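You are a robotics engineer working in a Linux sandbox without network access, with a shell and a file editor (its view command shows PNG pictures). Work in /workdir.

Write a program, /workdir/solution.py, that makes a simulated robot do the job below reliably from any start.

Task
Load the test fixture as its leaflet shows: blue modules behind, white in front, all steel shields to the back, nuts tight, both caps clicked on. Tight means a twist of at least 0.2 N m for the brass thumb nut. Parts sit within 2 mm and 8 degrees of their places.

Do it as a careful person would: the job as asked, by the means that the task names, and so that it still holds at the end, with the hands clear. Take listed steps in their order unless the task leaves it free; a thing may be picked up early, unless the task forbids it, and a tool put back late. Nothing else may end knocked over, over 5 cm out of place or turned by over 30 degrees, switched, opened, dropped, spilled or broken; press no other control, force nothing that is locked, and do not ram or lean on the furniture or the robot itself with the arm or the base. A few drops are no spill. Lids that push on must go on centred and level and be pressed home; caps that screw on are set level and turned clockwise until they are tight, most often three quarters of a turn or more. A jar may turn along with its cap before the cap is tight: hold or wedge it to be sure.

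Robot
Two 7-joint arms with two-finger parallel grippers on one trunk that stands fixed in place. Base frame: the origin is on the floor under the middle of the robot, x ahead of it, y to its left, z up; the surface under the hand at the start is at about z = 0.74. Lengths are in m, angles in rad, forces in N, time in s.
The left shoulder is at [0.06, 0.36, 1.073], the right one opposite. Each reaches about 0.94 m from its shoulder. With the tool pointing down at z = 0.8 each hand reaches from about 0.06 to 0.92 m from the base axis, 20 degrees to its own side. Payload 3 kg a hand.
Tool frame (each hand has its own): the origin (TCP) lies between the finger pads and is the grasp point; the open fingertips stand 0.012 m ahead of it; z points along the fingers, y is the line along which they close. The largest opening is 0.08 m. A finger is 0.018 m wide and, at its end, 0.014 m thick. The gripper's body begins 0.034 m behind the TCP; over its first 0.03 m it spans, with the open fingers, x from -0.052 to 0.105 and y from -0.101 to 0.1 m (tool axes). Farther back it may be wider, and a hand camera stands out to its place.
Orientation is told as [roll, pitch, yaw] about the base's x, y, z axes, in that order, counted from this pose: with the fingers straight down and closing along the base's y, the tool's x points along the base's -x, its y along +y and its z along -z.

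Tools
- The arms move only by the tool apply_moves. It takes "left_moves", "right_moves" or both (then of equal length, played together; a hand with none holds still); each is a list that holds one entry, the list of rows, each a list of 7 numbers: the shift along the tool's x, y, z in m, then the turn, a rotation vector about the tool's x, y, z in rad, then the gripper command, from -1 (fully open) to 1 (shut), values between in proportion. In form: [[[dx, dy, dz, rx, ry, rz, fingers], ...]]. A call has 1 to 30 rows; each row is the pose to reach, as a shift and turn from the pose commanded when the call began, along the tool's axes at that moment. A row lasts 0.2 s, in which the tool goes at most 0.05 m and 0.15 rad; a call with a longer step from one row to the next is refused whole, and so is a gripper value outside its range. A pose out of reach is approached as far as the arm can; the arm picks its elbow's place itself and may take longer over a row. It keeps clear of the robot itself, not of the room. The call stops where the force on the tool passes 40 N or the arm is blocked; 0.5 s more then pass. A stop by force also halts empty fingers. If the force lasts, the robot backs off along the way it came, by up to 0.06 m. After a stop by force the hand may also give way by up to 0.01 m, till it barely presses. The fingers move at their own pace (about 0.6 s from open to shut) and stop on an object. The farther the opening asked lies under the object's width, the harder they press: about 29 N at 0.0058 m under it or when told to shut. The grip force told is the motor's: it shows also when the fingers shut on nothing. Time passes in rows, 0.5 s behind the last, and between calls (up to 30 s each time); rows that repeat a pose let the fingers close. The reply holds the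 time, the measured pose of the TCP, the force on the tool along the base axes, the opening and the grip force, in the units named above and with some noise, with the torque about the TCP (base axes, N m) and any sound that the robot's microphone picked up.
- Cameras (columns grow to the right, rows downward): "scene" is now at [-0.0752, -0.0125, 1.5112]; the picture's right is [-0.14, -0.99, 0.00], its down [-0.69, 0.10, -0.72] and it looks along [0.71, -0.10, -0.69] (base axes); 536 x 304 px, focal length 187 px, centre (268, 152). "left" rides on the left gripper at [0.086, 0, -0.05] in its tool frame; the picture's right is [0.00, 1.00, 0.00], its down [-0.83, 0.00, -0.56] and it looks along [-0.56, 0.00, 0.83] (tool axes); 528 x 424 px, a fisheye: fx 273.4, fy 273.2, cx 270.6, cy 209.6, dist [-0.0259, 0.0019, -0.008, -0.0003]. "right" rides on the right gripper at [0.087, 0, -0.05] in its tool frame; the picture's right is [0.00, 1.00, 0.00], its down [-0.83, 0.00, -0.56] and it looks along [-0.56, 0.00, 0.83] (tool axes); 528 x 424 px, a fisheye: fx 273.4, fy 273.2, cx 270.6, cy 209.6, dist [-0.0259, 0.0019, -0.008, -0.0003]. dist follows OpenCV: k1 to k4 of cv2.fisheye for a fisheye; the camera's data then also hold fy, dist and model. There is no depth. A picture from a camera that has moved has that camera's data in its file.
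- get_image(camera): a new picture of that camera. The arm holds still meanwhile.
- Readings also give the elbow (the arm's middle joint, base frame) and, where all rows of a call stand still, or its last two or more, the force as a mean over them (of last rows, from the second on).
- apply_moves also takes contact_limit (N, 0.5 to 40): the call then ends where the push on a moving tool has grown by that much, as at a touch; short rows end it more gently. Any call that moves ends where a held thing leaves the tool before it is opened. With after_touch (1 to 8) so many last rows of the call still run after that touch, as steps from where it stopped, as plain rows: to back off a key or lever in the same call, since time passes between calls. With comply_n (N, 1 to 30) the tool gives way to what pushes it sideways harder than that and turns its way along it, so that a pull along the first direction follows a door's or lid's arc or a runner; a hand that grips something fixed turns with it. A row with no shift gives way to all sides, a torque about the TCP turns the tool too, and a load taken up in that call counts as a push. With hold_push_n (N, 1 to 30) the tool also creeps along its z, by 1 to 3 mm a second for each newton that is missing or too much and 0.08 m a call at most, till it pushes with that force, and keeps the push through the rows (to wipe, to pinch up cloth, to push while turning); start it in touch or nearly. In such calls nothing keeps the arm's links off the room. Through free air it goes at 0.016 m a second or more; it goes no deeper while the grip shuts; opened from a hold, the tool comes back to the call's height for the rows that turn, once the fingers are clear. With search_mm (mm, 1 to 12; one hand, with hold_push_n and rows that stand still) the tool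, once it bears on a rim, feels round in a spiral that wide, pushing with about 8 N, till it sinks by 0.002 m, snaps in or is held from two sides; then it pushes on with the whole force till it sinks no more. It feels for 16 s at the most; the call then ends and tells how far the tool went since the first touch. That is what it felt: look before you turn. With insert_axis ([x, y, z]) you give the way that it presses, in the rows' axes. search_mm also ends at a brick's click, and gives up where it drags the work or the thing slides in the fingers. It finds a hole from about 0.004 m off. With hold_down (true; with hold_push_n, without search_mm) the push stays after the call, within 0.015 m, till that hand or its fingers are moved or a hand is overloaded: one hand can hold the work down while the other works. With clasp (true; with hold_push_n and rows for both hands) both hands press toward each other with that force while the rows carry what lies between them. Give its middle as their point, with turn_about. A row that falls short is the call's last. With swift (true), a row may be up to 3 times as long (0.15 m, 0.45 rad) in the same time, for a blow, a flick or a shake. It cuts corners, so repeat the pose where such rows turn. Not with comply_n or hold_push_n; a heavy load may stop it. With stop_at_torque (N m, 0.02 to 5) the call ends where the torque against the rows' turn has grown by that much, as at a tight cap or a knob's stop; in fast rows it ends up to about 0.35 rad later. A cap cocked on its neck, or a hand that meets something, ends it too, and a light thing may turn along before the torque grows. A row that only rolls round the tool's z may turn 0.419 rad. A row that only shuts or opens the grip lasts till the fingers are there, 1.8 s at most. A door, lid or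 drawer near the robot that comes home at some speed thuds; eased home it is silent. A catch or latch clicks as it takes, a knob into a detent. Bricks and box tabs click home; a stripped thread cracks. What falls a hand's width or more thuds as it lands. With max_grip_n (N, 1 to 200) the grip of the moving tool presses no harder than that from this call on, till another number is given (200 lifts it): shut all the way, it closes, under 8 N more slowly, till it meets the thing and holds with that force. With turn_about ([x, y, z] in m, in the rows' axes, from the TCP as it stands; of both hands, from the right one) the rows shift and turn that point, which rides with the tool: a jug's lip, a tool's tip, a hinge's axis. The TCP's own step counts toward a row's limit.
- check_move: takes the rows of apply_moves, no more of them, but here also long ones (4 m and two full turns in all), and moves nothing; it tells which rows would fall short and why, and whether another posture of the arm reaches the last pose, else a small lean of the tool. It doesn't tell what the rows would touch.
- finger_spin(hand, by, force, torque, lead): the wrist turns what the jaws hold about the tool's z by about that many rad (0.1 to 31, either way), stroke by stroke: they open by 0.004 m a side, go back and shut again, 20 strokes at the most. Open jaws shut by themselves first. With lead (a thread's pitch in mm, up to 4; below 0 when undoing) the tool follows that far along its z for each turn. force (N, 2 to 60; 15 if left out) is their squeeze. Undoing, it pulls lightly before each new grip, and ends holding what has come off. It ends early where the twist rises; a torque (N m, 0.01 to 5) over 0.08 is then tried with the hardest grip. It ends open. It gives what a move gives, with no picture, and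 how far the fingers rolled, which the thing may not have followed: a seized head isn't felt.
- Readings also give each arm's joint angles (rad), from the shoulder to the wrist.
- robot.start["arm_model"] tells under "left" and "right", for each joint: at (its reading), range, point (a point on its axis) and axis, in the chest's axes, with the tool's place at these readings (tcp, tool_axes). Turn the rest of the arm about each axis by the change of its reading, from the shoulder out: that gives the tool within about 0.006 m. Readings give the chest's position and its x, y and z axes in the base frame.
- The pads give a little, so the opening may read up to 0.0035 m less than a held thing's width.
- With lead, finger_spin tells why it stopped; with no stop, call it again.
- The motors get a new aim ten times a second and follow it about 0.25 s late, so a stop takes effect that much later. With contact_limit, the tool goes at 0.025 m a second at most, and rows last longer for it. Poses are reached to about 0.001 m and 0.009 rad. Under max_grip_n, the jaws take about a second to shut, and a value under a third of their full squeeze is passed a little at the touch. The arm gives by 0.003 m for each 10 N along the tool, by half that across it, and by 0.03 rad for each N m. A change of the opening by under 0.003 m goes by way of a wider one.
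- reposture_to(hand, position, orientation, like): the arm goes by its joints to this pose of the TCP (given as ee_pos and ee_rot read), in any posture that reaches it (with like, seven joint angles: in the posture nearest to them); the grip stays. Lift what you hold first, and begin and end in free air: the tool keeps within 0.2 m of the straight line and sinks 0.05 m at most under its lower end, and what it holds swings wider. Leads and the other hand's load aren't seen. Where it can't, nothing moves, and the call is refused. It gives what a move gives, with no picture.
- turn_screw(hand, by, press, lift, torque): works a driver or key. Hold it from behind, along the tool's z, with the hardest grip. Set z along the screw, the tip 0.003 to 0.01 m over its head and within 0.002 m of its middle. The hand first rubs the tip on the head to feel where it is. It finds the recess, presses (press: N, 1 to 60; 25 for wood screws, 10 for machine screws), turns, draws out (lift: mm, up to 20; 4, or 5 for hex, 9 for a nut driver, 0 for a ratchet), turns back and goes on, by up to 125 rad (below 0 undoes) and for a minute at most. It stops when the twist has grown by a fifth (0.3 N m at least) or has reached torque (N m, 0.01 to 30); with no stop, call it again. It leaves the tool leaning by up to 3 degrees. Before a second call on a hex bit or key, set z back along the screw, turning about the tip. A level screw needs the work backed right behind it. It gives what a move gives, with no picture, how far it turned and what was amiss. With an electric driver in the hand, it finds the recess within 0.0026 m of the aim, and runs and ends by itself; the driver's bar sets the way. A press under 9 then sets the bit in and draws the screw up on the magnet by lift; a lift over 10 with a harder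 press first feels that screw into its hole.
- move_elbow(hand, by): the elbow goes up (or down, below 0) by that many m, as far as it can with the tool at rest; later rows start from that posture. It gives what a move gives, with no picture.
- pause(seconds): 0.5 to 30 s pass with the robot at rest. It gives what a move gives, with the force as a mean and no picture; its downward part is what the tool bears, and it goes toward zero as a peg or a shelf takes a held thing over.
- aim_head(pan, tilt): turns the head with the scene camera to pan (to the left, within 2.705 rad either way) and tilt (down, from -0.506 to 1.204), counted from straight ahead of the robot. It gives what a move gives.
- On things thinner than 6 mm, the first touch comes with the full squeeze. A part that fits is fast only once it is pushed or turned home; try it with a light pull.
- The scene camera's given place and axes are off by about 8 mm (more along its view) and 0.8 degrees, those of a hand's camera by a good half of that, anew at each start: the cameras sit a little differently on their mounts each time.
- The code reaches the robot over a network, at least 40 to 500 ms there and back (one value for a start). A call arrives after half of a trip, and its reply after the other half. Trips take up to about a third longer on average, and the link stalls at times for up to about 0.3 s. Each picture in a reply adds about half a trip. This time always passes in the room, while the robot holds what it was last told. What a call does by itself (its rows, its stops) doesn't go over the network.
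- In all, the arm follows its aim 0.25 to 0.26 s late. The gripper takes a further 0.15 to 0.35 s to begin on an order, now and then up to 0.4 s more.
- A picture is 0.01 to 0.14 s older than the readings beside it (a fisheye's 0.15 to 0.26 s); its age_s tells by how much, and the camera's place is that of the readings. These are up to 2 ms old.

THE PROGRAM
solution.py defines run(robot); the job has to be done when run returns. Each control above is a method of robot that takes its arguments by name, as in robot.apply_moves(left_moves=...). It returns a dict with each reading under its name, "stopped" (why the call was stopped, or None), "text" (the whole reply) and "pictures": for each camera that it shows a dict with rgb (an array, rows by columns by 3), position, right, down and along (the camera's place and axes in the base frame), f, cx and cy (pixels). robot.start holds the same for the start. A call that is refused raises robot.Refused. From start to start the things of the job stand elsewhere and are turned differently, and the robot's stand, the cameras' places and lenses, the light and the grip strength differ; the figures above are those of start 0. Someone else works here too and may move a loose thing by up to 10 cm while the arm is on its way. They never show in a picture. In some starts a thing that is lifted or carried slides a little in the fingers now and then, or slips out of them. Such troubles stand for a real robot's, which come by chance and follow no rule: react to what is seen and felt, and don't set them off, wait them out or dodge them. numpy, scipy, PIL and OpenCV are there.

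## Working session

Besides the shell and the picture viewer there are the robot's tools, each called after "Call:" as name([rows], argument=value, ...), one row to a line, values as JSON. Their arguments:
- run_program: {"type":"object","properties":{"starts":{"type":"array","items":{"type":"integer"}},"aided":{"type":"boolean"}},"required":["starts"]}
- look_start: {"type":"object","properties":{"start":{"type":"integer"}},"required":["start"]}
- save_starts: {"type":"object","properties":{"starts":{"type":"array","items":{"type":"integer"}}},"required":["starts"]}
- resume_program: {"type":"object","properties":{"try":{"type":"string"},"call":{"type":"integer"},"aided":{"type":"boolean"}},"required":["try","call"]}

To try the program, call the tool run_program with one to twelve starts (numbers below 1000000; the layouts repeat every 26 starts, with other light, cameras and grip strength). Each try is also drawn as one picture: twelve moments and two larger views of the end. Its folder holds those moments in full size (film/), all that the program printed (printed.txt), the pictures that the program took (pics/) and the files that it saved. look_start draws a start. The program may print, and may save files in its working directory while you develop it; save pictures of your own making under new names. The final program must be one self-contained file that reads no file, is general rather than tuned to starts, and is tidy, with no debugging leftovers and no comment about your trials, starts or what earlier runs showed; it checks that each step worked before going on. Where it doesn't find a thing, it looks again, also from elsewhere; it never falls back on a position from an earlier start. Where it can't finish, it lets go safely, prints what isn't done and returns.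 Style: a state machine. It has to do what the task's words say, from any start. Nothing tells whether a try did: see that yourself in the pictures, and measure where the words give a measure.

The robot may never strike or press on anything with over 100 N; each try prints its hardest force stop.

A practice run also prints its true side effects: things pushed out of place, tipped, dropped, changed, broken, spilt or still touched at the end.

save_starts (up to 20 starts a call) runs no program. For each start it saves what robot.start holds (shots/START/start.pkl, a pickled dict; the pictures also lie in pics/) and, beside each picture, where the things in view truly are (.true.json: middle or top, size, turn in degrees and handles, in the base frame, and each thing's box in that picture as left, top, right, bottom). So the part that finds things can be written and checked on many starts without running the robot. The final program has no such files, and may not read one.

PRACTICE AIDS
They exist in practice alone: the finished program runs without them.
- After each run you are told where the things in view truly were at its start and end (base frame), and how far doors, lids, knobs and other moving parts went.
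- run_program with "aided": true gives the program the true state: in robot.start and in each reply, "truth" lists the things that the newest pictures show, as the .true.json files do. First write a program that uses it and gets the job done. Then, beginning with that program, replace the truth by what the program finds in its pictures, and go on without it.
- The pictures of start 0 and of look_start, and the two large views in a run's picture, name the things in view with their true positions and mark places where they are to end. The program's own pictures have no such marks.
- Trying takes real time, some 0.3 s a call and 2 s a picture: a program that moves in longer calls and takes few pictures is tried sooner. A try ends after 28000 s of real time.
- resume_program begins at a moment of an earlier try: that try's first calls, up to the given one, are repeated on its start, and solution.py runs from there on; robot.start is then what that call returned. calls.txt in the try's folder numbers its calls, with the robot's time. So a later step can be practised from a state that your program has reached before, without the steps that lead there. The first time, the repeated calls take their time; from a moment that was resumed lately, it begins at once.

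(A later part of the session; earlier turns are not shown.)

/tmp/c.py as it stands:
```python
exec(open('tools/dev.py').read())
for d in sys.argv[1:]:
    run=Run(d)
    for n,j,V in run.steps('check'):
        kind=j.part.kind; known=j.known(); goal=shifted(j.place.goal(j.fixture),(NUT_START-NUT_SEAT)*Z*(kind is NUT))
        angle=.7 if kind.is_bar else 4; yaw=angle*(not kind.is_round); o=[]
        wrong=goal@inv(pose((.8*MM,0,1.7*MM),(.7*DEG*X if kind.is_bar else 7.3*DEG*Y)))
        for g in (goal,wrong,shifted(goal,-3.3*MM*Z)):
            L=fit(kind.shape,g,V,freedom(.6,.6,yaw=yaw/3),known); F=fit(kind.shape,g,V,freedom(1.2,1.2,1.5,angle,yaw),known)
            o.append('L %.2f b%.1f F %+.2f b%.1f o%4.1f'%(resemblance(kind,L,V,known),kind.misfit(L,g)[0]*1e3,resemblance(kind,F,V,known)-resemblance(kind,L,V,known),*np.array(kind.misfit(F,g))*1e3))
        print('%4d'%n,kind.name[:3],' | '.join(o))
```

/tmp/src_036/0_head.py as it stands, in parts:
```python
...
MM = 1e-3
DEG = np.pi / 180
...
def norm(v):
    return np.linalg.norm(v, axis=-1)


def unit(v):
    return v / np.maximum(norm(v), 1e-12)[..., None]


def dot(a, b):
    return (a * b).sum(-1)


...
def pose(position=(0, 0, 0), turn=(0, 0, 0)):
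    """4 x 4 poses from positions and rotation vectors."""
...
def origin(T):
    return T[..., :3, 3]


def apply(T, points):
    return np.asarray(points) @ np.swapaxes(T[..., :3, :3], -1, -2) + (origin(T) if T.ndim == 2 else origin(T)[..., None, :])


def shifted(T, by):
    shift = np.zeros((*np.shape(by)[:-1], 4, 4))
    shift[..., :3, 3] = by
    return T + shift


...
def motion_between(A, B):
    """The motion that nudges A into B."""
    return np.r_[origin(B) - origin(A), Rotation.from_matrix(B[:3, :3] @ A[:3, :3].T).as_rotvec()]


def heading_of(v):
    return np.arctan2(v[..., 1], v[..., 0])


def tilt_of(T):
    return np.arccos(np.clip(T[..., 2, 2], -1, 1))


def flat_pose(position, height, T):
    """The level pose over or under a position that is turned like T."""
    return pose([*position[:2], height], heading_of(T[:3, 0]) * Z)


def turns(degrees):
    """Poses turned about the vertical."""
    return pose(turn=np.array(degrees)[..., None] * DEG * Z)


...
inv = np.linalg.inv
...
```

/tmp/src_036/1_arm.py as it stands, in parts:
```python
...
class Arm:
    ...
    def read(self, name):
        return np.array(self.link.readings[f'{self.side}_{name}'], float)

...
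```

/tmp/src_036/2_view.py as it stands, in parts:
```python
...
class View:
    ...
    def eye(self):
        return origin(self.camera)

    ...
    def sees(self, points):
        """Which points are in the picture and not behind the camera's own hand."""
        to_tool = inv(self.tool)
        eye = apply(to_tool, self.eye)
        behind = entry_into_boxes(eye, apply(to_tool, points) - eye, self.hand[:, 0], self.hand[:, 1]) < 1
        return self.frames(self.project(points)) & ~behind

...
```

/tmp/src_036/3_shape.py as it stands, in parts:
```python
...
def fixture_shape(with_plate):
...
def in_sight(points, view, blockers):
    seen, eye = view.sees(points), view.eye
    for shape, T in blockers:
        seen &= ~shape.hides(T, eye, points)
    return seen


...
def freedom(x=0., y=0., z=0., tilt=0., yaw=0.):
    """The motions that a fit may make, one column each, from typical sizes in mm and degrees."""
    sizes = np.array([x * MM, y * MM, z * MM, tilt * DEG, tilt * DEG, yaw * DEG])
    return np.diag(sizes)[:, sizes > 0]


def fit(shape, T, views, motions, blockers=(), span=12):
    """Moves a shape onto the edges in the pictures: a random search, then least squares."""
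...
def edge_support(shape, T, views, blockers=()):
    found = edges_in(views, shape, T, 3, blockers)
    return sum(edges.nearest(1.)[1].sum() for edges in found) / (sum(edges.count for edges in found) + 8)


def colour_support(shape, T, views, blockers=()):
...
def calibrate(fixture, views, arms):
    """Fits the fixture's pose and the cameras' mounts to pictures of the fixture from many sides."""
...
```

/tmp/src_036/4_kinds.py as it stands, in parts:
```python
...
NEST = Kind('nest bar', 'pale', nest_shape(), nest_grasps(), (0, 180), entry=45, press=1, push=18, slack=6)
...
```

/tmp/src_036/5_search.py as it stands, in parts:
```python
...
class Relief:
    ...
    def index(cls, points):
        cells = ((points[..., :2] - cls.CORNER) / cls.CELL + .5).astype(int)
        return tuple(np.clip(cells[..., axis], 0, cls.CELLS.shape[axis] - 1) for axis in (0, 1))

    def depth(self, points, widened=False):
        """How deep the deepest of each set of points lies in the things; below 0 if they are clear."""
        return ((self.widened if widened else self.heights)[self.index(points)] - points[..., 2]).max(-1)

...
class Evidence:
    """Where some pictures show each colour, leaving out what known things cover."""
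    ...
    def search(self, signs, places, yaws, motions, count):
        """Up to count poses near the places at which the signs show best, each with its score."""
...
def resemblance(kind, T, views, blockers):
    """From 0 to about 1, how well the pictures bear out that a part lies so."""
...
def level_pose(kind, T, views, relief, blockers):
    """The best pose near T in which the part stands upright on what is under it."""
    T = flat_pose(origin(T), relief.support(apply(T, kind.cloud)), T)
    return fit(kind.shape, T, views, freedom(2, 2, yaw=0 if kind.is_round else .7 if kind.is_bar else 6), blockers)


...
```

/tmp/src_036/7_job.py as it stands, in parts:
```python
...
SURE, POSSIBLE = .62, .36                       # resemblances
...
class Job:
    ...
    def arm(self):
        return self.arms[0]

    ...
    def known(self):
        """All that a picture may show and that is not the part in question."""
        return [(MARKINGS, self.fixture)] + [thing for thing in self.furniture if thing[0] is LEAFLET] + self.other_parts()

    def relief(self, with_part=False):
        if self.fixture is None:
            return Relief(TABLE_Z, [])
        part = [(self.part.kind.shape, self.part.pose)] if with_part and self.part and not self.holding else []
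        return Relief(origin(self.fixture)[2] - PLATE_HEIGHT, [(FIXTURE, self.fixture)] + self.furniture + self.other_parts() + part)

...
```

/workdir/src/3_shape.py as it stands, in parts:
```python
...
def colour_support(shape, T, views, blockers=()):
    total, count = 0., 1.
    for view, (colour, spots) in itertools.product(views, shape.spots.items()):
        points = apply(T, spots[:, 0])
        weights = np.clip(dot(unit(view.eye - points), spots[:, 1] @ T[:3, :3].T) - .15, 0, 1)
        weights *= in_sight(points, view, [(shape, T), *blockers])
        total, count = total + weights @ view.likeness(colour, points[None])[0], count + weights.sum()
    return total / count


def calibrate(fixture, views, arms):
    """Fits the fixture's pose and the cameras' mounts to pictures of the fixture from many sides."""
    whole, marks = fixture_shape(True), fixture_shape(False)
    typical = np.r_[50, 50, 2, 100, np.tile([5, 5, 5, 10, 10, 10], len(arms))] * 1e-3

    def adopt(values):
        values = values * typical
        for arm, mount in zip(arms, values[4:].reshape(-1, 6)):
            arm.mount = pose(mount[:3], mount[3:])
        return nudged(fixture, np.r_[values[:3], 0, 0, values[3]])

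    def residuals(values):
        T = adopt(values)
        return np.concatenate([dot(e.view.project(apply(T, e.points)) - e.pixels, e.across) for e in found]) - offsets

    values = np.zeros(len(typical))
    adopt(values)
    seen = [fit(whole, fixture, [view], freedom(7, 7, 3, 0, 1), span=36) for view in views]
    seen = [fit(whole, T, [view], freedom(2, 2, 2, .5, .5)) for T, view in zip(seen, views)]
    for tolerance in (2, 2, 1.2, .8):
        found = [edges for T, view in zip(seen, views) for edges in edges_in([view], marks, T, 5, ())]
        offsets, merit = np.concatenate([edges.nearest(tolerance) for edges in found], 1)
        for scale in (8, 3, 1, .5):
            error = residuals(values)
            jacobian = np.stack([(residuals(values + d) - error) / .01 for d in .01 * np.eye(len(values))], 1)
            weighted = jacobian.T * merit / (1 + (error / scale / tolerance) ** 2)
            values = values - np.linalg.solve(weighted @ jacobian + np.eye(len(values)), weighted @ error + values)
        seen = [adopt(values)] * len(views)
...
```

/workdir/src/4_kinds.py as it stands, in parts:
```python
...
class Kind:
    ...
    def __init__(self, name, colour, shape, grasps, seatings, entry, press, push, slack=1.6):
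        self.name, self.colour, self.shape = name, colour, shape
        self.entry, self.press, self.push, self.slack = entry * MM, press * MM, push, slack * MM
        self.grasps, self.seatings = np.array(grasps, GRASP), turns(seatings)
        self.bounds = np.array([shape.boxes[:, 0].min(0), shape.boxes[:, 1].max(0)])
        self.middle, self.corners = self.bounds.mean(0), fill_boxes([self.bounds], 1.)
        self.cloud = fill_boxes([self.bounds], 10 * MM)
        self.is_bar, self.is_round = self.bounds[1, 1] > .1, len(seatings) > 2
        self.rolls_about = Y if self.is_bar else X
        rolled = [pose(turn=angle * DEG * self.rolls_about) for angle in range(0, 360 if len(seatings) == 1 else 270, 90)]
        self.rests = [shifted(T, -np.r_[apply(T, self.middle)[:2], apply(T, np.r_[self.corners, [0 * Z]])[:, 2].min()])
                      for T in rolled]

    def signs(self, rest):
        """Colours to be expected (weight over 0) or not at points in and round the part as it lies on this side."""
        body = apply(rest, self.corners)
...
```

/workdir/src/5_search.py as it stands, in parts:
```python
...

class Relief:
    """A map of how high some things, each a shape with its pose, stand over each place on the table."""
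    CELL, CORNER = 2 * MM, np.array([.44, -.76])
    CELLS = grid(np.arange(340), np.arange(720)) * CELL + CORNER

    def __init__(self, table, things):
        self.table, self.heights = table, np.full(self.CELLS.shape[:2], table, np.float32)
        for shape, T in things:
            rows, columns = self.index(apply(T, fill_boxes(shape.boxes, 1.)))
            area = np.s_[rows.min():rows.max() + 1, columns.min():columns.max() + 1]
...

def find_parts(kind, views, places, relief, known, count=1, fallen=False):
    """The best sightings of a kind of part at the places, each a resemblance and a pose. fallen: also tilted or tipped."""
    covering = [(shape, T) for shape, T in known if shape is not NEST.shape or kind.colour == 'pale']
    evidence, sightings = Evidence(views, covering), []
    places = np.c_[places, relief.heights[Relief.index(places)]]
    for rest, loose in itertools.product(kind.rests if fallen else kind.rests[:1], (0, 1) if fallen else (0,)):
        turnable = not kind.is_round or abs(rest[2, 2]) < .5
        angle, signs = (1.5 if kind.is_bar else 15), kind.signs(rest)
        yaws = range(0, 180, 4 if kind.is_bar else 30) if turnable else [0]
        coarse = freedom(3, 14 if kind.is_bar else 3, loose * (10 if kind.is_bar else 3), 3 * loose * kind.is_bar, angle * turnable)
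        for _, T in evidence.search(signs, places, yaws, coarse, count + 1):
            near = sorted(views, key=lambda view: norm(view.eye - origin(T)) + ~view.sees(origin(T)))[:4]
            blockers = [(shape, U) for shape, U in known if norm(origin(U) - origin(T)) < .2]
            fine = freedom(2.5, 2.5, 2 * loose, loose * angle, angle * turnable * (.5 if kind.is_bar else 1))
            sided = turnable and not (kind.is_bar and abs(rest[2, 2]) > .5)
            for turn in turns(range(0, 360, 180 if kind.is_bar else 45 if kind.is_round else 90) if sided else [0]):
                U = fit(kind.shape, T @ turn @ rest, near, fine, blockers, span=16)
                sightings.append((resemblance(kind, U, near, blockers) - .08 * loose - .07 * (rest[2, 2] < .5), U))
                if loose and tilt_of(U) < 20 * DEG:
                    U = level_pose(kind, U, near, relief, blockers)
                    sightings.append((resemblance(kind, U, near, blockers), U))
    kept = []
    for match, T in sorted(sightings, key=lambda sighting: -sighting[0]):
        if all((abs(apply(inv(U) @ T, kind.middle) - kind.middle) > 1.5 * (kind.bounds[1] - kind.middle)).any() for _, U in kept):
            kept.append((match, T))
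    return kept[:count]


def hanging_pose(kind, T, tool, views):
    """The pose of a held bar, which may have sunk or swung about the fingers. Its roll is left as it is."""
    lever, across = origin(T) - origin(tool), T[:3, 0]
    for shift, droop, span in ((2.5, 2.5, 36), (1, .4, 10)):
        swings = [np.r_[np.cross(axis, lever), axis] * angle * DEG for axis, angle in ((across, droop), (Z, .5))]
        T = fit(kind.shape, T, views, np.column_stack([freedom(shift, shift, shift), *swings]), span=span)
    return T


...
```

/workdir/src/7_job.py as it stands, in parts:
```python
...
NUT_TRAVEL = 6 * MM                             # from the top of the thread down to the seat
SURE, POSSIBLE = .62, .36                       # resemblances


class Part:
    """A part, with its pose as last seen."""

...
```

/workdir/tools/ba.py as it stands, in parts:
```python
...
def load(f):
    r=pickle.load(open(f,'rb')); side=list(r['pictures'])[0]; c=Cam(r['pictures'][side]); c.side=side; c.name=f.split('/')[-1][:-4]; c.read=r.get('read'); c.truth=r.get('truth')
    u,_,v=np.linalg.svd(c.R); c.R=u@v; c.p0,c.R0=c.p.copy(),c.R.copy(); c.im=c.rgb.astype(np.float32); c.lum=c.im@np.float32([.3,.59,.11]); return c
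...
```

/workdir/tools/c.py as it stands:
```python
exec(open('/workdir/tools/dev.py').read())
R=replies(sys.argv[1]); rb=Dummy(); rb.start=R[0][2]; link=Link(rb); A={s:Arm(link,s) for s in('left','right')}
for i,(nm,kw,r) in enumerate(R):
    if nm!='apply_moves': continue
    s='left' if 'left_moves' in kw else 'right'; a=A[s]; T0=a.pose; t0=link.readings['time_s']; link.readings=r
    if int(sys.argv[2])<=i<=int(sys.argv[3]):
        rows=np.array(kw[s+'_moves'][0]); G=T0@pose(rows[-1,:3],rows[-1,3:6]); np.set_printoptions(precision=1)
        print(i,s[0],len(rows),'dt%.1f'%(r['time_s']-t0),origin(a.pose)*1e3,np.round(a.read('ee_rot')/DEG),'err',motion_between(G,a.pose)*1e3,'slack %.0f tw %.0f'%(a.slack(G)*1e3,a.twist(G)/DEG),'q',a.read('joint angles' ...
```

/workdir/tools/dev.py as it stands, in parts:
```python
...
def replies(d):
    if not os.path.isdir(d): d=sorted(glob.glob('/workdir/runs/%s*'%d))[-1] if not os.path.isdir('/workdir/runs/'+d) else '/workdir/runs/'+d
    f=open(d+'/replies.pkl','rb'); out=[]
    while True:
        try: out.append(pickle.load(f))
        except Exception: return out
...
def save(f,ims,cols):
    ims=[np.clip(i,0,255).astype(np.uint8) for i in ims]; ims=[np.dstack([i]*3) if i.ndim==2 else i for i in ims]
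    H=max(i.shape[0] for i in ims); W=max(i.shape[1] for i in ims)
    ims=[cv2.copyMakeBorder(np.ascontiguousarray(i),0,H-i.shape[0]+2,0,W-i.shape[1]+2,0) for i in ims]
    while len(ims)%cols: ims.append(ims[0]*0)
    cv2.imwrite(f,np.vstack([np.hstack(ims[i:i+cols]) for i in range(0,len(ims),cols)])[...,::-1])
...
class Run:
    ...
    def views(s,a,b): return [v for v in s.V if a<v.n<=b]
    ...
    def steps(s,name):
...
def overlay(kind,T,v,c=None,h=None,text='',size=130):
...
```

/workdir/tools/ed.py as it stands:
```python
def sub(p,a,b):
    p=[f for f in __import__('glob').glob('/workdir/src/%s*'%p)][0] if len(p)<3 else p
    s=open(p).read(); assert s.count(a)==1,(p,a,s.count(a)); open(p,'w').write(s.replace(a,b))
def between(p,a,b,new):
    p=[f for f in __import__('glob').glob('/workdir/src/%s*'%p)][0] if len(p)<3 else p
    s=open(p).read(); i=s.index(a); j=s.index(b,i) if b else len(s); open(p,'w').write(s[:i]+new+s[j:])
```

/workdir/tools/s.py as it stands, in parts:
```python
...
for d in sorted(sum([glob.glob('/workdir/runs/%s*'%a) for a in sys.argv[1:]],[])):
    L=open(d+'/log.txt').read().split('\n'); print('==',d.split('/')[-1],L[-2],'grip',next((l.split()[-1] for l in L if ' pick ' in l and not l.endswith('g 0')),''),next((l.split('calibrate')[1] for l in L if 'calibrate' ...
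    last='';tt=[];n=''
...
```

```bash
cd /workdir && cat > /tmp/e1.py <<'EOF'
exec(open('/workdir/tools/ed.py').read())
sub('3','''        weights = np.clip(dot(unit(view.eye - points), spots[:, 1] @ T[:3, :3].T) - .15, 0, 1)
        weights *= in_sight(points, view, [(shape, T), *blockers])
''','''        normals = spots[:, 1] @ T[:3, :3].T
        weights = np.clip(dot(unit(view.eye - points), normals) - .15, 0, 1) * in_sight(points, view, [(shape, T), *blockers])
        if colour == 'pale':      # upright faces mirror the green table
            weights *= .3 + .7 * np.maximum(normals[:, 2], 0)
''')
sub('4','''                      for T in rolled]
''','''                      for T in rolled]
        self.mistakes = [pose(self.middle) @ T @ turn @ pose(-self.middle)      # turns that leave it looking much the same
                         for T in rolled + [inv(rolled[1])] * self.is_bar for turn in turns([0, 180][:2 if len(seatings) == 1 else 1])]
''')
between('5','def find_parts(','def hanging_pose','''def plausibility(kind, T, views, relief, blockers):
    """The resemblance, lessened if the part would be tipped over, tilted, afloat or sunk in what is under it."""
    cloud = apply(T, kind.cloud)
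    amiss = max(np.percentile(relief.heights[Relief.index(cloud)] - cloud[:, 2], 90), -relief.depth(cloud, True))
    oddness = np.clip(30 * (amiss - 2.5 * MM), 0, .2) + .07 * (abs(T[2, :3]).max() < 1 - 1e-9) + .06 * (tilt_of(T) > 60 * DEG)
    return resemblance(kind, T, views, blockers) - oddness


def find_parts(kind, views, places, relief, known, count=1, fallen=False):
    """The best sightings of a kind of part at the places, each a plausibility and a pose. fallen: also tilted or tipped."""
    covering = [(shape, T) for shape, T in known if shape is not NEST.shape or kind.colour == 'pale']
    evidence, sightings = Evidence(views, covering), []
    places = np.c_[places, relief.heights[Relief.index(places)]]
    for rest, loose in itertools.product(kind.rests if fallen else kind.rests[:1], (0, 1) if fallen else (0,)):
        turnable = not kind.is_round or abs(rest[2, 2]) < .5
        angle, signs = (1.5 if kind.is_bar else 15), kind.signs(rest)
        yaws = range(0, 180, 4 if kind.is_bar else 30) if turnable else [0]
        coarse = freedom(3, 14 if kind.is_bar else 3, loose * (10 if kind.is_bar else 3), 3 * loose * kind.is_bar, angle * turnable)
        for _, T in evidence.search(signs, places, yaws, coarse, count + 1):
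            near = sorted(views, key=lambda view: norm(view.eye - origin(T)) + ~view.sees(origin(T)))[:4]
            blockers = [(shape, U) for shape, U in known if norm(origin(U) - origin(T)) < .2]
            fine = freedom(2.5, 2.5, 2 * loose, loose * angle, angle * turnable * (.5 if kind.is_bar else 1))
            sided = turnable and not (kind.is_bar and abs(rest[2, 2]) > .5)
            for turn in turns(range(0, 360, 180 if kind.is_bar else 45 if kind.is_round else 90) if sided else [0]):
                poses = [fit(kind.shape, T @ turn @ rest, near, fine, blockers, span=16)]
                if loose and tilt_of(poses[0]) < 20 * DEG:
                    poses.append(level_pose(kind, poses[0], near, relief, blockers))
                sightings += [(plausibility(kind, U, near, relief, blockers), U) for U in poses]
    kept = []
    for match, T in sorted(sightings, key=lambda sighting: -sighting[0]):
        if all((abs(apply(inv(U) @ T, kind.middle) - kind.middle) > 1.5 * (kind.bounds[1] - kind.middle)).any() for _, U in kept):
            kept.append((match, T))
    return kept[:count]


def free_pose(kind, T, views, blockers):
    """The pose round T that the pictures bear out best, at whatever height and tilt."""
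    motions = freedom(2, 2, 2, 1, 1) * [1, 1, 1, 1, 4, 1] if kind.is_bar else freedom(1, 1, 1, 4, 4)
    best = resemblance(kind, T, views, blockers), T
    for reach in (3, 3, 3, 2, 2, 2, 1, 1, .5):
        T = fit(kind.shape, best[1], views, np.kron(np.eye(2), best[1][:3, :3]) @ motions * reach, blockers, span=8 + 8 * reach)
        best = max(best, (resemblance(kind, T, views, blockers), T), key=first_item)
    return best[1]


def find_again(kind, believed, views, places, relief, known):
    """The best sighting of a part that should lie at or near a pose. The search widens as long as it is unsure."""
    def rated(T):
        return plausibility(kind, T, views, relief, known), T

    places = places[norm(places - origin(believed)[:2]) < (.2 if kind.is_bar else .11)]
    sightings = [rated(level_pose(kind, believed, views, relief, known))]
    if sightings[0][0] < SURE:
        sightings += find_parts(kind, views, places, relief, known)
    if max(match for match, _ in sightings) < SURE:
        sightings += find_parts(kind, views, places, relief, known, 2, fallen=True)
        sightings += [rated(free_pose(kind, T, views, known)) for T in [believed] + [T for _, T in sightings]]
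        sightings += [rated(free_pose(kind, T, views, known)) for T in max(sightings, key=first_item)[1] @ kind.mistakes]
        sightings.append(rated(level_pose(kind, max(sightings, key=first_item)[1], views, relief, known)))
    return max(sightings, key=first_item)


''')
sub('7','''SURE, POSSIBLE = .62, .36                       # resemblances
''','')
sub('5','''class Relief:
''','''SURE, POSSIBLE = .62, .36      # resemblances


class Relief:
''')
EOF
python3 /tmp/e1.py && cat > tools/insp.py <<'EOF'
exec(open('/workdir/tools/dev.py').read())
np.set_printoptions(precision=0)
ALL='-a' in sys.argv
for d in [a for a in sys.argv[1:] if a[0]!='-']:
    d,*only=d.split(':'); R=Run(d); seen=[]
    for n,j,V in R.steps('inspect'):
        if len(V)<2 or not j.part or (only and str(n) not in only): continue
        k=j.part.kind; t=time.time(); places=Relief.CELLS[::2,::2][j.inset[::2,::2]>4*MM]; rel=j.relief()
        if not only and not ALL and resemblance(k,level_pose(k,j.part.pose,V,rel,j.known()),V,j.known())>.7: continue
        if not only and sum(norm(origin(j.part.pose)-p)<.02 and q is k for p,q in seen)>=2: continue
        seen.append((origin(j.part.pose),k))
        m,T=find_again(k,j.part.pose,V,places,rel,j.known()); c=apply(T,k.middle)
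        L=sorted([x for v in V for x in v.truth or [] if all(w in x['name'] for w in k.name.split())],key=lambda x:norm(np.array(x['centre'])-c))[:1]
        print(d[4:],n,k.name[:5],len(V),'%.2f'%m,'%.0fs'%(time.time()-t),c*1e3,'y%.0f t%.0f'%(heading_of(T[:3,0])/DEG,tilt_of(T)/DEG),*['TRUE %s y%.0f t%.0f'%((np.array(x['centre'])-c)*1e3,x['yaw']+90,x['tilt']) for x in L],flush=True)
EOF
(python3 tools/insp.py 033_start52 033_start53 033_start56 033_start57 036_start124 035_start108:92 > /tmp/i1.txt 2>&1 &  python3 tools/insp.py 033_start59 033_start62 033_start64 033_start66 036_start116 036_start123 036_start125 > /tmp/i2.txt 2>&1; wait); cat /tmp/i1.txt /tmp/i2.txt
```

```text
Traceback (most recent call last):
  File "/workdir/tools/insp.py", line 1, in <module>
    exec(open('/workdir/tools/dev.py').read())
    ~~~~^^^^^^^^^^^^^^^^^^^^^^^^^^^^^^^^^^^^^^
  File "<string>", line 2, in <module>
  File "/workdir/src/4_kinds.py", line 130, in <module>
    NEST = Kind('nest bar', 'pale', nest_shape(), nest_grasps(), (0, 180), entry=45, press=1, push=18, slack=6)
  File "/workdir/src/4_kinds.py", line 102, in __init__
    for T in rolled + [inv(rolled[1])] * self.is_bar for turn in turns([0, 180][:2 if len(seatings) == 1 else 1])]
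                      ~~~~~~~~~~~~~~~~~^~~~~~~~~~~~~
TypeError: can't multiply sequence by non-int of type 'numpy.bool'
Traceback (most recent call last):
  File "/workdir/tools/insp.py", line 1, in <module>
    exec(open('/workdir/tools/dev.py').read())
    ~~~~^^^^^^^^^^^^^^^^^^^^^^^^^^^^^^^^^^^^^^
  File "<string>", line 2, in <module>
  File "/workdir/src/4_kinds.py", line 130, in <module>
    NEST = Kind('nest bar', 'pale', nest_shape(), nest_grasps(), (0, 180), entry=45, press=1, push=18, slack=6)
  File "/workdir/src/4_kinds.py", line 102, in __init__
    for T in rolled + [inv(rolled[1])] * self.is_bar for turn in turns([0, 180][:2 if len(seatings) == 1 else 1])]
                      ~~~~~~~~~~~~~~~~~^~~~~~~~~~~~~
TypeError: can't multiply sequence by non-int of type 'numpy.bool'
```

```bash
cd /workdir && cat > /tmp/e2.py <<'EOF'
exec(open('/workdir/tools/ed.py').read())
between('4','        rolled = [pose(turn=angle','    def signs','''        rolled, sided = pose(turn=np.outer(range(0, 360, 90), self.rolls_about) * DEG), len(seatings) == 1
        self.rests = [shifted(T, -np.r_[apply(T, self.middle)[:2], apply(T, np.r_[self.corners, [0 * Z]])[:, 2].min()])
                      for T in rolled[:3 + sided]]
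        # the turns about its middle that leave its outline much the same
        self.mistakes = pose(self.middle) @ np.concatenate([rolled @ turn for turn in turns([0, 180][:1 + sided])]) @ pose(-self.middle)

''')
EOF
python3 /tmp/e2.py; (python3 tools/insp.py 033_start52 033_start53 033_start56 033_start57 036_start124 035_start108:92 > /tmp/i1.txt 2>&1 &  python3 tools/insp.py 033_start59 033_start62 033_start64 033_start66 036_start116 036_start123 036_start125 > /tmp/i2.txt 2>&1; wait); cat /tmp/i1.txt /tmp/i2.txt
```

```text
start52 99 nest  2 0.69 21s [ 803. -165.  758.] y-5 t178 TRUE [1. 0. 1.] y-5 t178
start52 120 nest  2 0.67 20s [ 803. -165.  758.] y175 t178 TRUE [1. 0. 1.] y-5 t178
start52 125 nest  2 0.66 22s [ 803. -165.  758.] y175 t178 TRUE [1. 0. 1.] y-5 t178
start53 66 nest  2 0.19 16s [534. 161. 748.] y180 t0 TRUE [ 367. -412.    1.] y-1 t0
start53 87 nest  2 0.66 1s [ 902. -251.  748.] y-1 t0 TRUE [-1. -0.  1.] y-1 t0
start53 123 nest  2 0.59 20s [ 808. -147.  758.] y-179 t177 TRUE [-0. -0.  1.] y1 t178
start53 144 nest  2 0.57 21s [ 809. -147.  758.] y1 t176 TRUE [-1.  0.  1.] y1 t178
start53 166 nest  2 0.60 20s [ 808. -147.  758.] y-179 t177 TRUE [-0.  0.  1.] y1 t178
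start56 101 nest  2 0.75 1s [ 879. -349.  748.] y-2 t0 TRUE [-1. -0.  1.] y-2 t0
start56 173 blue  2 0.61 11s [677.  98. 743.] y-179 t180 TRUE [-0. -1.  1.] y1 t180
start56 194 blue  2 0.63 12s [676.  98. 744.] y-179 t179 TRUE [ 1. -1. -0.] y1 t180
start56 206 blue  2 0.94 1s [677. 123. 743.] y150 t0 TRUE [0. 0. 1.] y150 t0
start56 227 blue  2 0.68 0s [677. 123. 743.] y150 t0 TRUE [-0. -0.  1.] y150 t0
start56 288 blue  2 0.62 11s [714. 174. 743.] y-22 t0 TRUE [ 0. -0.  1.] y-22 t0
start56 358 white 2 0.46 11s [801. -74. 775.] y-89 t99 TRUE [ -2. 230. -22.] y163 t158
start56 414 conta 2 0.64 14s [ 625. -290.  745.] y-161 t0 TRUE [-1.  1.  1.] y19 t0
start56 435 conta 2 0.67 1s [ 624. -289.  745.] y19 t0 TRUE [-0. -0.  1.] y19 t0
start56 495 thumb 2 0.79 0s [807. 173. 751.] y0 t0 TRUE [ 1. -1. -0.] y27 t0
start56 838 red c 2 0.95 0s [623. -63. 751.] y0 t0
start57 101 nest  2 0.70 21s [ 861. -317.  762.] y179 t6 TRUE [-1.  1.  3.] y-1 t7
start57 122 nest  2 0.80 23s [ 859. -316.  764.] y179 t7 TRUE [ 1. -0.  1.] y-1 t7
start57 168 blue  2 0.63 0s [677. 124. 744.] y-29 t0 TRUE [0. 0. 0.] y-29 t0
start57 183 blue  2 0.65 0s [677. 124. 744.] y-29 t0 TRUE [0. 0. 0.] y-29 t0
start124 98 nest  2 0.75 26s [782. -50. 791.] y2 t6
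start124 120 nest  2 0.68 28s [782. -50. 791.] y2 t6
start124 141 nest  2 0.80 26s [782. -50. 790.] y2 t6
start108 92 conta 2 0.68 9s [ 730. -342.  740.] y4 t2
start59 72 nest  2 0.85 1s [ 820. -441.  748.] y1 t0 TRUE [ 1. -1.  1.] y1 t0
start59 141 nest  2 0.57 23s [802. -95. 771.] y18 t90 TRUE [ 0. -0. -0.] y18 t90
start59 162 nest  2 0.58 20s [802. -95. 771.] y18 t90 TRUE [ 0. -0. -0.] y18 t90
start59 175 nest  2 0.60 21s [ 664. -187.  757.] y-9 t90 TRUE [ 0. -1. -0.] y-9 t90
start59 196 nest  2 0.42 21s [ 662. -187.  757.] y-9 t90 TRUE [ 2. -1. -0.] y-9 t90
start59 217 nest  2 0.49 21s [ 673. -189.  759.] y-9 t57 TRUE [-9.  1. -2.] y-9 t90
start59 265 nest  2 0.47 20s [ 709. -659.  748.] y-90 t180 TRUE [-45. 471.   9.] y-9 t90
start59 272 nest  2 0.22 17s [ 664. -668.  748.] y90 t0 TRUE [  0. 480.   9.] y-9 t90
start62 96 nest  2 0.67 1s [ 936. -370.  747.] y163 t0 TRUE [-0. -1.  2.] y-17 t0
start62 108 nest  2 0.71 1s [ 920. -335.  747.] y164 t0 TRUE [-0. -1.  2.] y-16 t0
start62 181 blue  2 0.70 1s [818. -48. 757.] y-134 t0 TRUE [-1. -1.  1.] y226 t0
start64 113 nest  2 0.69 22s [ 801. -125.  759.] y179 t177 TRUE [-1. -0.  0.] y-1 t178
start64 134 nest  2 0.66 18s [ 801. -125.  759.] y179 t178 TRUE [-1. -0.  0.] y-1 t178
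start64 139 nest  2 0.68 22s [ 801. -125.  759.] y-1 t178 TRUE [-1.  0.  0.] y-1 t178
start66 102 nest  2 0.81 1s [ 906. -224.  748.] y103 t0 TRUE [-1. -0.  1.] y103 t0
start66 153 blue  2 0.85 15s [793.  33. 770.] y2 t3 TRUE [-0. -0.  0.] y1 t0
start66 175 blue  2 0.95 14s [794.  34. 769.] y-0 t1 TRUE [-1. -1.  1.] y1 t0
start66 238 blue  2 0.87 11s [821.  21. 764.] y0 t29 TRUE [-0. -0.  0.] y0 t29
start66 260 blue  2 0.81 14s [821.  22. 763.] y0 t27 TRUE [-0. -1.  1.] y0 t29
start66 273 blue  2 0.91 1s [645.  -2. 743.] y90 t0 TRUE [-0. -0.  1.] y90 t0
start66 309 white 2 0.71 1s [803. 124. 743.] y-142 t0 TRUE [ 0. -1.  1.] y218 t0
start116 111 nest  2 0.81 26s [ 821. -242.  759.] y7 t5
start116 132 nest  2 0.85 25s [ 821. -242.  759.] y7 t5
start116 900 thumb 2 0.55 7s [712. 161. 753.] y156 t172
start123 325 white 2 0.80 1s [645. -11. 743.] y90 t0
start123 366 white 2 0.72 8s [800. 184. 749.] y-167 t2
start123 708 thumb 2 0.76 5s [645. 133. 746.] y-9 t0
start125 277 white 2 0.84 1s [652. -33. 743.] y94 t0
start125 782 thumb 2 0.37 7s [647.  53. 752.] y13 t90
```

```bash
cd /workdir && cat > tools/vi.py <<'EOF'
exec(open('/workdir/tools/dev.py').read())
np.set_printoptions(precision=1); ims=[]
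for d in sys.argv[1:]:
    d,*only=d.split(':'); R=Run(d)
    for n,j,V in R.steps('inspect'):
        if str(n) not in only or not V: continue
        k=j.part.kind; places=Relief.CELLS[::2,::2][j.inset[::2,::2]>4*MM]; rel=j.relief()
        m,T=find_again(k,j.part.pose,V,places,rel,j.known()); U=level_pose(k,T,V,rel,j.known())
        for W in (j.part.pose,T,U): print(d,n,apply(W,k.middle)*1e3,'y%.1f t%.1f'%(heading_of(W[:3,0])/DEG,tilt_of(W)/DEG),'edge',[round(edge_support(k.shape,W,[v],j.known()),2) for v in V],'col %.2f'%colour_support(k.shape,W,V,j.known()))
        ims+=[overlay(k,T,v,h=36 if k.is_bar else 8,text='%s %d %.2f'%(d[9:],n,m),size=170) for v in V[-2:]]
save('/workdir/view/a.png',ims,4)
EOF
python3 tools/vi.py 035_start108:92 036_start116:900 036_start125:782 033_start56:358 033_start59:196:265 | sed 's/np.float64//g'
```

```text
035_start108 92 [ 730.1 -341.   744.6] y3.9 t0.0 edge [(0.41), (0.14)] col 0.85
035_start108 92 [ 730.1 -341.9  740.1] y4.1 t1.6 edge [(0.63), (0.68)] col 0.94
035_start108 92 [ 726.9 -343.9  744.6] y3.3 t0.0 edge [(0.39), (0.58)] col 0.86
036_start116 900 [772.7  74.2 778.2] y-20.0 t0.6 edge [(0.25), (0.28)] col 0.66
036_start116 900 [712.6 161.  752.7] y-164.5 t174.2 edge [(0.62), (0.54)] col 0.69
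036_start116 900 [712.7 161.  747.5] y-164.5 t0.0 edge [(0.6), (0.62)] col 0.00
036_start125 782 [704.3  72.6 747.1] y-2.9 t0.8 edge [(0.05), (0.04)] col 0.00
036_start125 782 [647.3  52.5 751.5] y12.9 t90.0 edge [(0.35), (0.31)] col 0.96
036_start125 782 [648.2  54.4 746.9] y12.9 t0.0 edge [(0.23), (0.21)] col 0.70
033_start56 358 [776.   22.8 768.4] y56.6 t17.2 edge [(0.13), (0.12)] col 0.83
033_start56 358 [803.2 -91.6 771.5] y-90.5 t171.0 edge [0.0, (0.48)] col 0.91
033_start56 358 [800.9 -91.7 757.1] y-91.4 t0.0 edge [(0.02), (0.06)] col 0.74
033_start59 196 [ 663.8 -187.   757.1] y-9.3 t90.0 edge [(0.44), (0.38)] col 0.53
033_start59 196 [ 672.8 -190.6  768.3] y-9.7 t38.9 edge [(0.36), (0.56)] col 0.90
033_start59 196 [ 670.5 -188.6  748.4] y-9.4 t0.0 edge [(0.22), (0.23)] col 0.27
033_start59 265 [ 663.5 -658.5  748.4] y90.2 t0.0 edge [(0.23), (0.25)] col 0.97
033_start59 265 [ 709.4 -658.5  752. ] y-89.9 t168.7 edge [(0.46), (0.5)] col 0.96
033_start59 265 [ 707.7 -660.6  748.4] y-89.9 t0.0 edge [(0.34), (0.32)] col 0.97
```

View /workdir/view/a.png

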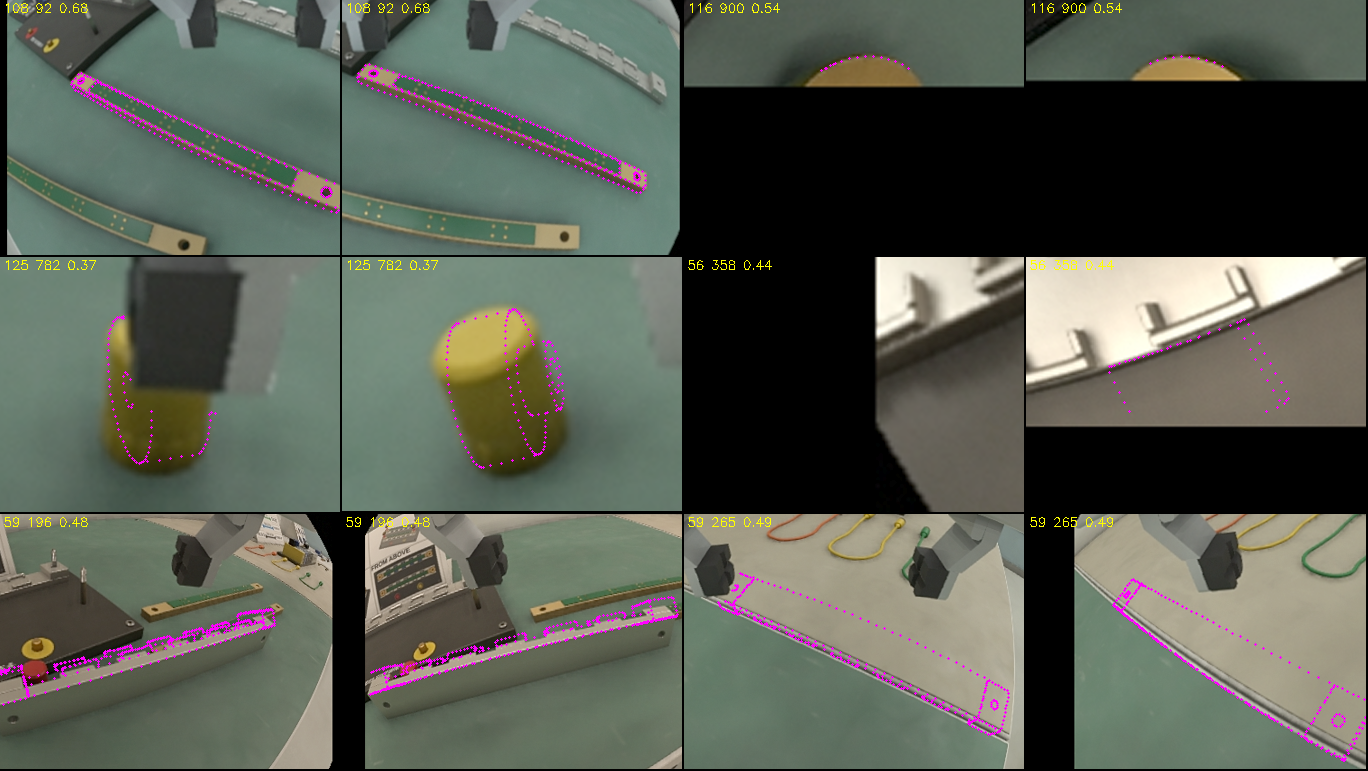

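```bash
cd /workdir && python3 tools/c.py 035_start108 90 97 | cut -c1-170; cat > /tmp/t.py <<'EOF'
exec(open('/workdir/tools/dev.py').read())
np.set_printoptions(precision=1)
R=Run('035_start108')
for n,j,V in list(R.steps('inspect'))[:4]:
    k=j.part.kind; rel=j.relief()
    for vs in ([V[0]],[V[1]],V):
        T=j.part.pose
        for s,sp in ((4,30),(2,12),(2,12)): T=fit(k.shape,flat_pose(origin(T),rel.table,T),vs,freedom(s,s,yaw=.7),j.known(),span=sp)
        print(n,k.name,apply(T,k.middle)*1e3,'%.1f'%(heading_of(T[:3,0])/DEG),'%.2f'%resemblance(k,T,vs,j.known()))
print(origin(R.F))
EOF
python3 /tmp/t.py
```

```text
91 l 11 dt3.7 [729.4 -56.5 917.6] [  0. -12. -30.] err [-2.3 -0.2  1.3 -3.3 -0.3  0.5] slack 58 tw -47 q [0.4, 0.83, 0.22, 1.29, -0.22, 0.83, 0.14] F [-0.  -0.1  0.2] w79
93 l 22 dt6.6 [699.9 600.2 978.5] [ 0. -0. -0.] err [ 2.1  0.5 -1.3  0.7 -3.7 -4.9] slack 115 tw -24 q [-0.34, 0.5, -0.02, 1.61, 0.02, 1.03, -0.37] F [ 0.1  0.3 -0. ] w79
94 r 15 dt4.0 [ 750.6 -404.   844.1] [ 0.  0. 30.] err [ 0.5 -0.2 -1.1  2.5  2.6 -1.6] slack 115 tw 11 q [-0.42, 0.77, 0.42, 1.6, -0.39, 0.86, -0.37] F [ 0.1  0.1 -0.3] w
96 r 11 dt3.7 [ 685.8 -291.   843.2] [ 0.  0. 30.] err [-0.1  0.7 -1.4  0.2 -2.  -2. ] slack 177 tw 21 q [-0.34, 0.62, 0.48, 1.89, -0.41, 0.73, -0.15] F [-0.1  0.   0.1] 
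64 nest bar [ 805.7 -354.3  747.6] -4.2 0.69
64 nest bar [ 805.3 -354.6  747.6] -4.2 0.67
64 nest bar [ 805.6 -354.4  747.6] -4.2 0.68
92 contact bar [ 728.7 -341.3  744.6] 3.6 0.78
92 contact bar [ 726.1 -337.9  744.6] 3.4 0.74
92 contact bar [ 726.9 -343.9  744.6] 3.3 0.57
97 contact bar [ 726.7 -343.7  744.6] 3.4 0.74
97 contact bar [ 728.7 -341.3  744.6] 3.6 0.79
97 contact bar [ 727.1 -343.7  744.6] 3.4 0.59
126 thumb nut [682.3 375.8 746.8] 0.0 0.89
126 thumb nut [682.3 376.2 746.8] 0.0 0.87
126 thumb nut [682.3 376.  746.8] 0.0 0.91
[ 0.7 -0.   0.8]
```

```bash
cd /workdir && ls runs/035_start108 | head -20; cat > /tmp/t.py <<'EOF'
exec(open('/workdir/tools/dev.py').read())
np.set_printoptions(precision=1)
for d in sorted(glob.glob('runs/035_*')):
  R=Run(d[5:]); print(d[-3:],'z%.1f'%(R.F[2,3]*1e3),end=' ')
  for n,j,V in list(R.steps('inspect'))[:2]:
    k=j.part.kind; rel=j.relief()
    L=level_pose(k,j.part.pose,V,rel,j.known()); T=free_pose(k,L,V,j.known())
    print('|',k.name[:4],V[0].arm.side[0],'%.2f %.2f'%(resemblance(k,L,V,j.known()),resemblance(k,T,V,j.known())),'dz %.1f'%((T[2,3]-rel.table)*1e3),T[2,:2]/DEG,origin(V[0].arm.mount)*1e3,end=' ')
  print()
EOF
python3 /tmp/t.py
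```

```text
calls.txt
film
film.png
inset.npy
log.txt
pics
printed.txt
replies.pkl
solution.py
states.pkl
104 z754.1 | nest r 0.92 0.93 dz -0.3 [-0.  0.] [ 2.4 -3.1  1.9] | cont r 1.00 1.04 dz -1.0 [ 2.  -0.1] [ 2.4 -3.1  1.9] 
105 z753.4 | nest r 0.87 0.88 dz -0.1 [ 0.1 -0. ] [-0.4  5.3 -4.5] | cont r 0.94 0.95 dz -0.7 [ 2.  -0.2] [-0.4  5.3 -4.5] 
106 z753.5 | nest r 0.89 0.89 dz 0.1 [ 0.3 -0. ] [-2.4 -0.4  3.2] | cont r 0.96 1.00 dz -0.8 [-2.   0.2] [-2.4 -0.4  3.2] 
107 z753.3 | nest r 0.87 0.88 dz 0.5 [ 0.1 -0.1] [ 1.2 -0.2 -3.3] | cont r 0.95 0.97 dz -0.5 [ 1.9 -0.1] [ 1.2 -0.2 -3.3] 
108 z753.3 | nest r 0.69 0.82 dz -2.2 [0.6 0.2] [  1.9  -3.  -14.5] | cont r 0.57 0.83 dz -4.7 [-1.   0.9] [  1.9  -3.  -14.5] 
109 z753.3 | nest r 0.78 0.80 dz 0.1 [1.6 0.1] [0.6 0.6 0.9] | cont r 0.75 0.79 dz -0.9 [-2.1  0.5] [0.6 0.6 0.9] 
110 z754.0 | nest r 0.83 0.86 dz -0.5 [-0.4  0.1] [ 1.1  0.1 -0.9] | cont r 0.90 0.94 dz -1.0 [-2.2  0.1] [ 1.1  0.1 -0.9] 
111 z753.9 | nest r 0.89 0.89 dz -0.4 [ 0.2 -0.1] [-1.9 -2.1 -3.7] | cont r 0.93 0.98 dz -1.1 [ 1.9 -0.3] [-1.9 -2.1 -3.7] 
112 z753.9 | nest r 0.82 0.84 dz 0.3 [-0.5  0. ] [-0.4  4.7  0.3] | cont r 0.92 0.93 dz -0.5 [-2.   0.2] [-0.4  4.7  0.3] 
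113 z753.8 | nest r 0.88 0.88 dz 0.0 [ 0.1 -0.1] [ 0.6  5.6 -6. ] | cont r 0.94 0.96 dz -0.6 [ 2.2 -0.1] [ 0.6  5.6 -6. ] 
114 z753.9 | nest r 0.84 0.85 dz -0.3 [0.1 0. ] [-1.9  2.3 -3.4] | cont r 0.90 0.94 dz -1.1 [-2.3  0.1] [-1.9  2.3 -3.4] 
115 z753.8 | nest r 0.79 0.80 dz 0.3 [-0.6 -0.2] [ 4.8  2.7 -2.8] | cont r 0.78 0.83 dz -1.0 [-2.5  0.4] [ 4.8  2.7 -2.8] 
```

```bash
cd /workdir && cat > tools/cal.py <<'EOF'
exec(open('/workdir/tools/dev.py').read())
np.set_printoptions(precision=1)
def replies(d,N=90):
    f=open(d+'/replies.pkl','rb'); return [pickle.load(f) for _ in range(N)]
marks=fixture_shape(False)
for d in sorted(sum([glob.glob('runs/%s*'%a) for a in sys.argv[1:]],[])):
  R=Run(d[5:]); n,j,V=next(R.steps('calibrate')); target=apply(j.fixture,12*MM*X); V=V+[v for v in R.views(0,n) if v.sees(target)]
  F,q=calibrate(j.fixture,V,j.arms)
  print(d[-3:],'q%.2f'%q,motion_between(j.fixture,F)[[0,1,2,5]]*1e3,*['|'+a.side[0]+' '+' '.join('%.0f'%x for x in motion_between(np.eye(4),a.mount)*1e3)+' : '+''.join('%d'%min(9,10*edge_support(marks,F,[v])) for v in V if v.arm is a) for a in j.arms],flush=True)
EOF
(python3 tools/cal.py 035 > /tmp/i1.txt 2>&1 & python3 tools/cal.py 036 > /tmp/i2.txt 2>&1; wait); cat /tmp/i1.txt /tmp/i2.txt
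```

```text
104 q0.68 [-3.   0.9  0.1 24.7] |r 2 -3 2 -6 -4 4 : 77776788787 |l 1 -6 -6 -7 -1 8 : 656655666
105 q0.75 [ 3.3 -1.1 -0.5  7.9] |r -0 5 -4 -5 -3 2 : 67766557777 |l -3 -1 -1 -8 2 -1 : 7767776777
106 q0.77 [ 1.9  0.7 -0.5  1.7] |r -2 -0 3 -4 0 5 : 67666767777 |l 1 2 -3 3 4 5 : 6776777777
107 q0.75 [ 2.1  4.2 -0.7  9.1] |r 1 -0 -3 -10 8 1 : 67777677777 |l 2 -1 6 -3 -2 -3 : 6666767777
108 q0.73 [ -3.6   0.7  -0.9 -36.8] |r 2 -2 -17 -5 6 3 : 66666567677 |l 1 -1 -4 -1 -6 -3 : 766667777
109 q0.66 [ 2.9  2.  -0.7 -5.9] |r 1 1 1 1 -2 3 : 56656456666 |l 2 -1 1 -6 4 -6 : 7777777777
110 q0.76 [ 0.4 -0.7 -0.  14.5] |r 1 0 -1 -2 -2 6 : 66666677777 |l -1 -1 -7 -4 2 4 : 7777766777
111 q0.79 [ 0.4  2.4 -0.1  8.2] |r -2 -2 -4 -9 4 6 : 67677777787 |l 4 -1 6 6 3 -6 : 7777775777
112 q0.69 [-1.6 -0.1 -0.2 50.3] |r -0 5 0 6 -1 -6 : 67777667777 |l -0 -6 -1 5 2 -7 : 5666666666
113 q0.78 [ 2.   1.2 -0.2 -0.3] |r 1 6 -6 -1 -0 7 : 76776767777 |l -0 -2 3 -1 1 -9 : 7777777877
114 q0.76 [ 2.1  8.7 -0.1  3.2] |r -2 2 -3 1 2 -2 : 77767777777 |l 8 2 -4 -1 4 11 : 667767777
115 q0.71 [ 3.5  6.8 -0.2 -4.1] |r 5 3 -3 -2 4 4 : 66666666676 |l -5 -4 1 2 1 5 : 7877777877
116 q0.80 [ 0.2  1.5 -0.1 12.9] |r 7 0 2 -1 -2 -8 : 77777677787 |l -3 -1 -8 -14 1 -7 : 7777766877
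117 q0.74 [ 0.8  3.6 -0.3 -7.6] |r 4 -1 1 3 -6 -5 : 77767767777 |l 5 2 4 -3 -0 1 : 5766766777
118 q0.77 [ 6.6  1.6 -0.3  6.6] |r 3 4 3 -6 3 -0 : 67676677777 |l -2 4 -3 -4 1 3 : 7767777777
119 q0.79 [  2.8   2.5  -0.6 -14.3] |r 1 0 -0 0 7 2 : 77767568787 |l -1 5 5 4 5 -2 : 6777777777
120 q0.75 [-0.3  3.4 -0.5 -0.5] |r -0 2 -3 5 4 9 : 67777777777 |l 2 -2 4 -2 7 2 : 766766777
121 q0.71 [-3.2  8.  -0.2 -2.8] |r 2 -4 -4 -1 17 2 : 66666566666 |l 7 2 8 -0 5 -10 : 777787887
122 q0.80 [ 0.6  4.3  0.2 13.6] |r 4 0 -3 -4 5 -3 : 77767778777 |l -5 -3 3 3 -1 -7 : 7777767777
123 q0.73 [ 3.7  3.3 -0.2 -4. ] |r 2 0 4 -3 7 10 : 66666676676 |l 3 4 0 -1 -3 4 : 7777777777
124 q0.71 [ 0.7  4.4 -0.1 29.3] |r 3 0 3 -4 9 6 : 77777777777 |l 0 -7 6 -7 -2 1 : 666656667
125 q0.73 [ 6.  -1.3 -0.6  1.6] |r -1 3 3 -4 4 0 : 56666567777 |l -8 0 -7 1 4 5 : 7767777887
127 q0.81 [ 0.2  1.8 -0.3 34.7] |r 5 -2 14 -8 -3 -1 : 67777777787 |l -2 -3 1 6 8 -5 : 7877777777
128 q0.72 [ 7.2  5.6 -0.3 17.9] |r 4 5 2 -8 9 -3 : 66666666676 |l 3 1 -7 -2 0 4 : 7777777777
```

```bash
cd /workdir && python3 - <<'EOF'
exec(open('/workdir/tools/ed.py').read())
sub('3',"np.tile([5, 5, 5, 10, 10, 10], len(arms))","np.tile([5, 5, 10, 10, 10, 10], len(arms))")
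sub('3',"for tolerance in (2, 2, 1.2, .8):","for tolerance in (2, 2.5, 2.5, 2, 1.6, 1.2, .8, .8):")
EOF
cat > /tmp/t.py <<'EOF'
exec(open('/workdir/tools/dev.py').read())
np.set_printoptions(precision=1)
def replies(d,N=130):
    f=open(d+'/replies.pkl','rb'); return [pickle.load(f) for _ in range(N)]
marks=fixture_shape(False)
for d in ('035_start108','036_start127','036_start121'):
  R=Run(d)
  for rep in range(2):
    n,j,V=next(R.steps('calibrate')); target=apply(j.fixture,12*MM*X); V=V+[v for v in R.views(0,n) if v.sees(target)]
    F,q=calibrate(j.fixture,V,j.arms); M={a.side:a.mount for a in j.arms}
    print(d[-3:],'q%.2f'%q,origin(F)*1e3,*['|'+a.side[0]+' '+' '.join('%.1f'%x for x in motion_between(np.eye(4),a.mount)*1e3)+' : '+''.join('%d'%min(9,10*edge_support(marks,F,[v])) for v in V if v.arm is a) for a in j.arms],end='')
    import itertools as I
    for n,j,V in I.islice(R.steps('inspect'),2):
        for a in j.arms: a.mount=M[a.side]
        j.fixture=F; k=j.part.kind; rel=j.relief()
        L=level_pose(k,j.part.pose,V,rel,j.known()); T=free_pose(k,L,V,j.known())
        print('|',k.name[:4],V[0].arm.side[0],'%.2f %.2f'%(resemblance(k,L,V,j.known()),resemblance(k,T,V,j.known())),'dz %.1f'%((T[2,3]-rel.table)*1e3),end=' ')
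    print()
EOF
python3 /tmp/t.py
```

```text
108 q0.74 [733.5 -50.4 753.2] |r 2.2 -2.3 -17.6 -5.2 5.5 3.2 : 76666667677 |l 1.4 -1.0 -4.2 -1.0 -6.6 -2.8 : 766666777| nest r 0.82 0.82 dz -0.0 | cont r 0.83 0.87 dz -1.3 
108 q0.74 [733.5 -50.4 753.2] |r 2.2 -2.3 -17.6 -5.2 5.5 3.2 : 76666667777 |l 1.4 -1.0 -4.2 -1.0 -6.8 -2.8 : 766666777| nest r 0.82 0.82 dz -0.1 | cont r 0.83 0.87 dz -1.3 
127 q0.81 [733.4 -50.7 753.7] |r 5.3 -1.6 14.1 -8.3 -2.7 -0.9 : 67677777787 |l -1.5 -3.0 0.6 5.9 7.8 -4.6 : 7877777777| nest r 0.86 0.88 dz -0.5 | nest r 0.81 0.81 dz 0.1 
127 q0.81 [733.4 -50.7 753.7] |r 5.4 -1.6 14.1 -8.3 -2.7 -0.9 : 67677777787 |l -1.5 -3.0 0.6 5.8 7.8 -4.6 : 7777777777| nest r 0.86 0.88 dz -0.5 | nest r 0.81 0.81 dz 0.1 
121 q0.71 [733.2 -50.  753.9] |r 1.8 -3.9 -3.7 -1.3 17.2 1.9 : 66666566676 |l 7.2 2.3 8.3 -0.3 5.2 -10.0 : 777787887| nest r 0.78 0.79 dz 0.4 | nest r 0.68 0.70 dz 0.2 
121 q0.71 [733.2 -50.  753.9] |r 1.8 -3.9 -3.7 -1.3 17.2 1.8 : 66666567676 |l 7.2 2.3 8.3 -0.3 5.2 -10.0 : 777787887| nest r 0.78 0.79 dz 0.3 | nest r 0.68 0.70 dz 0.2 
```

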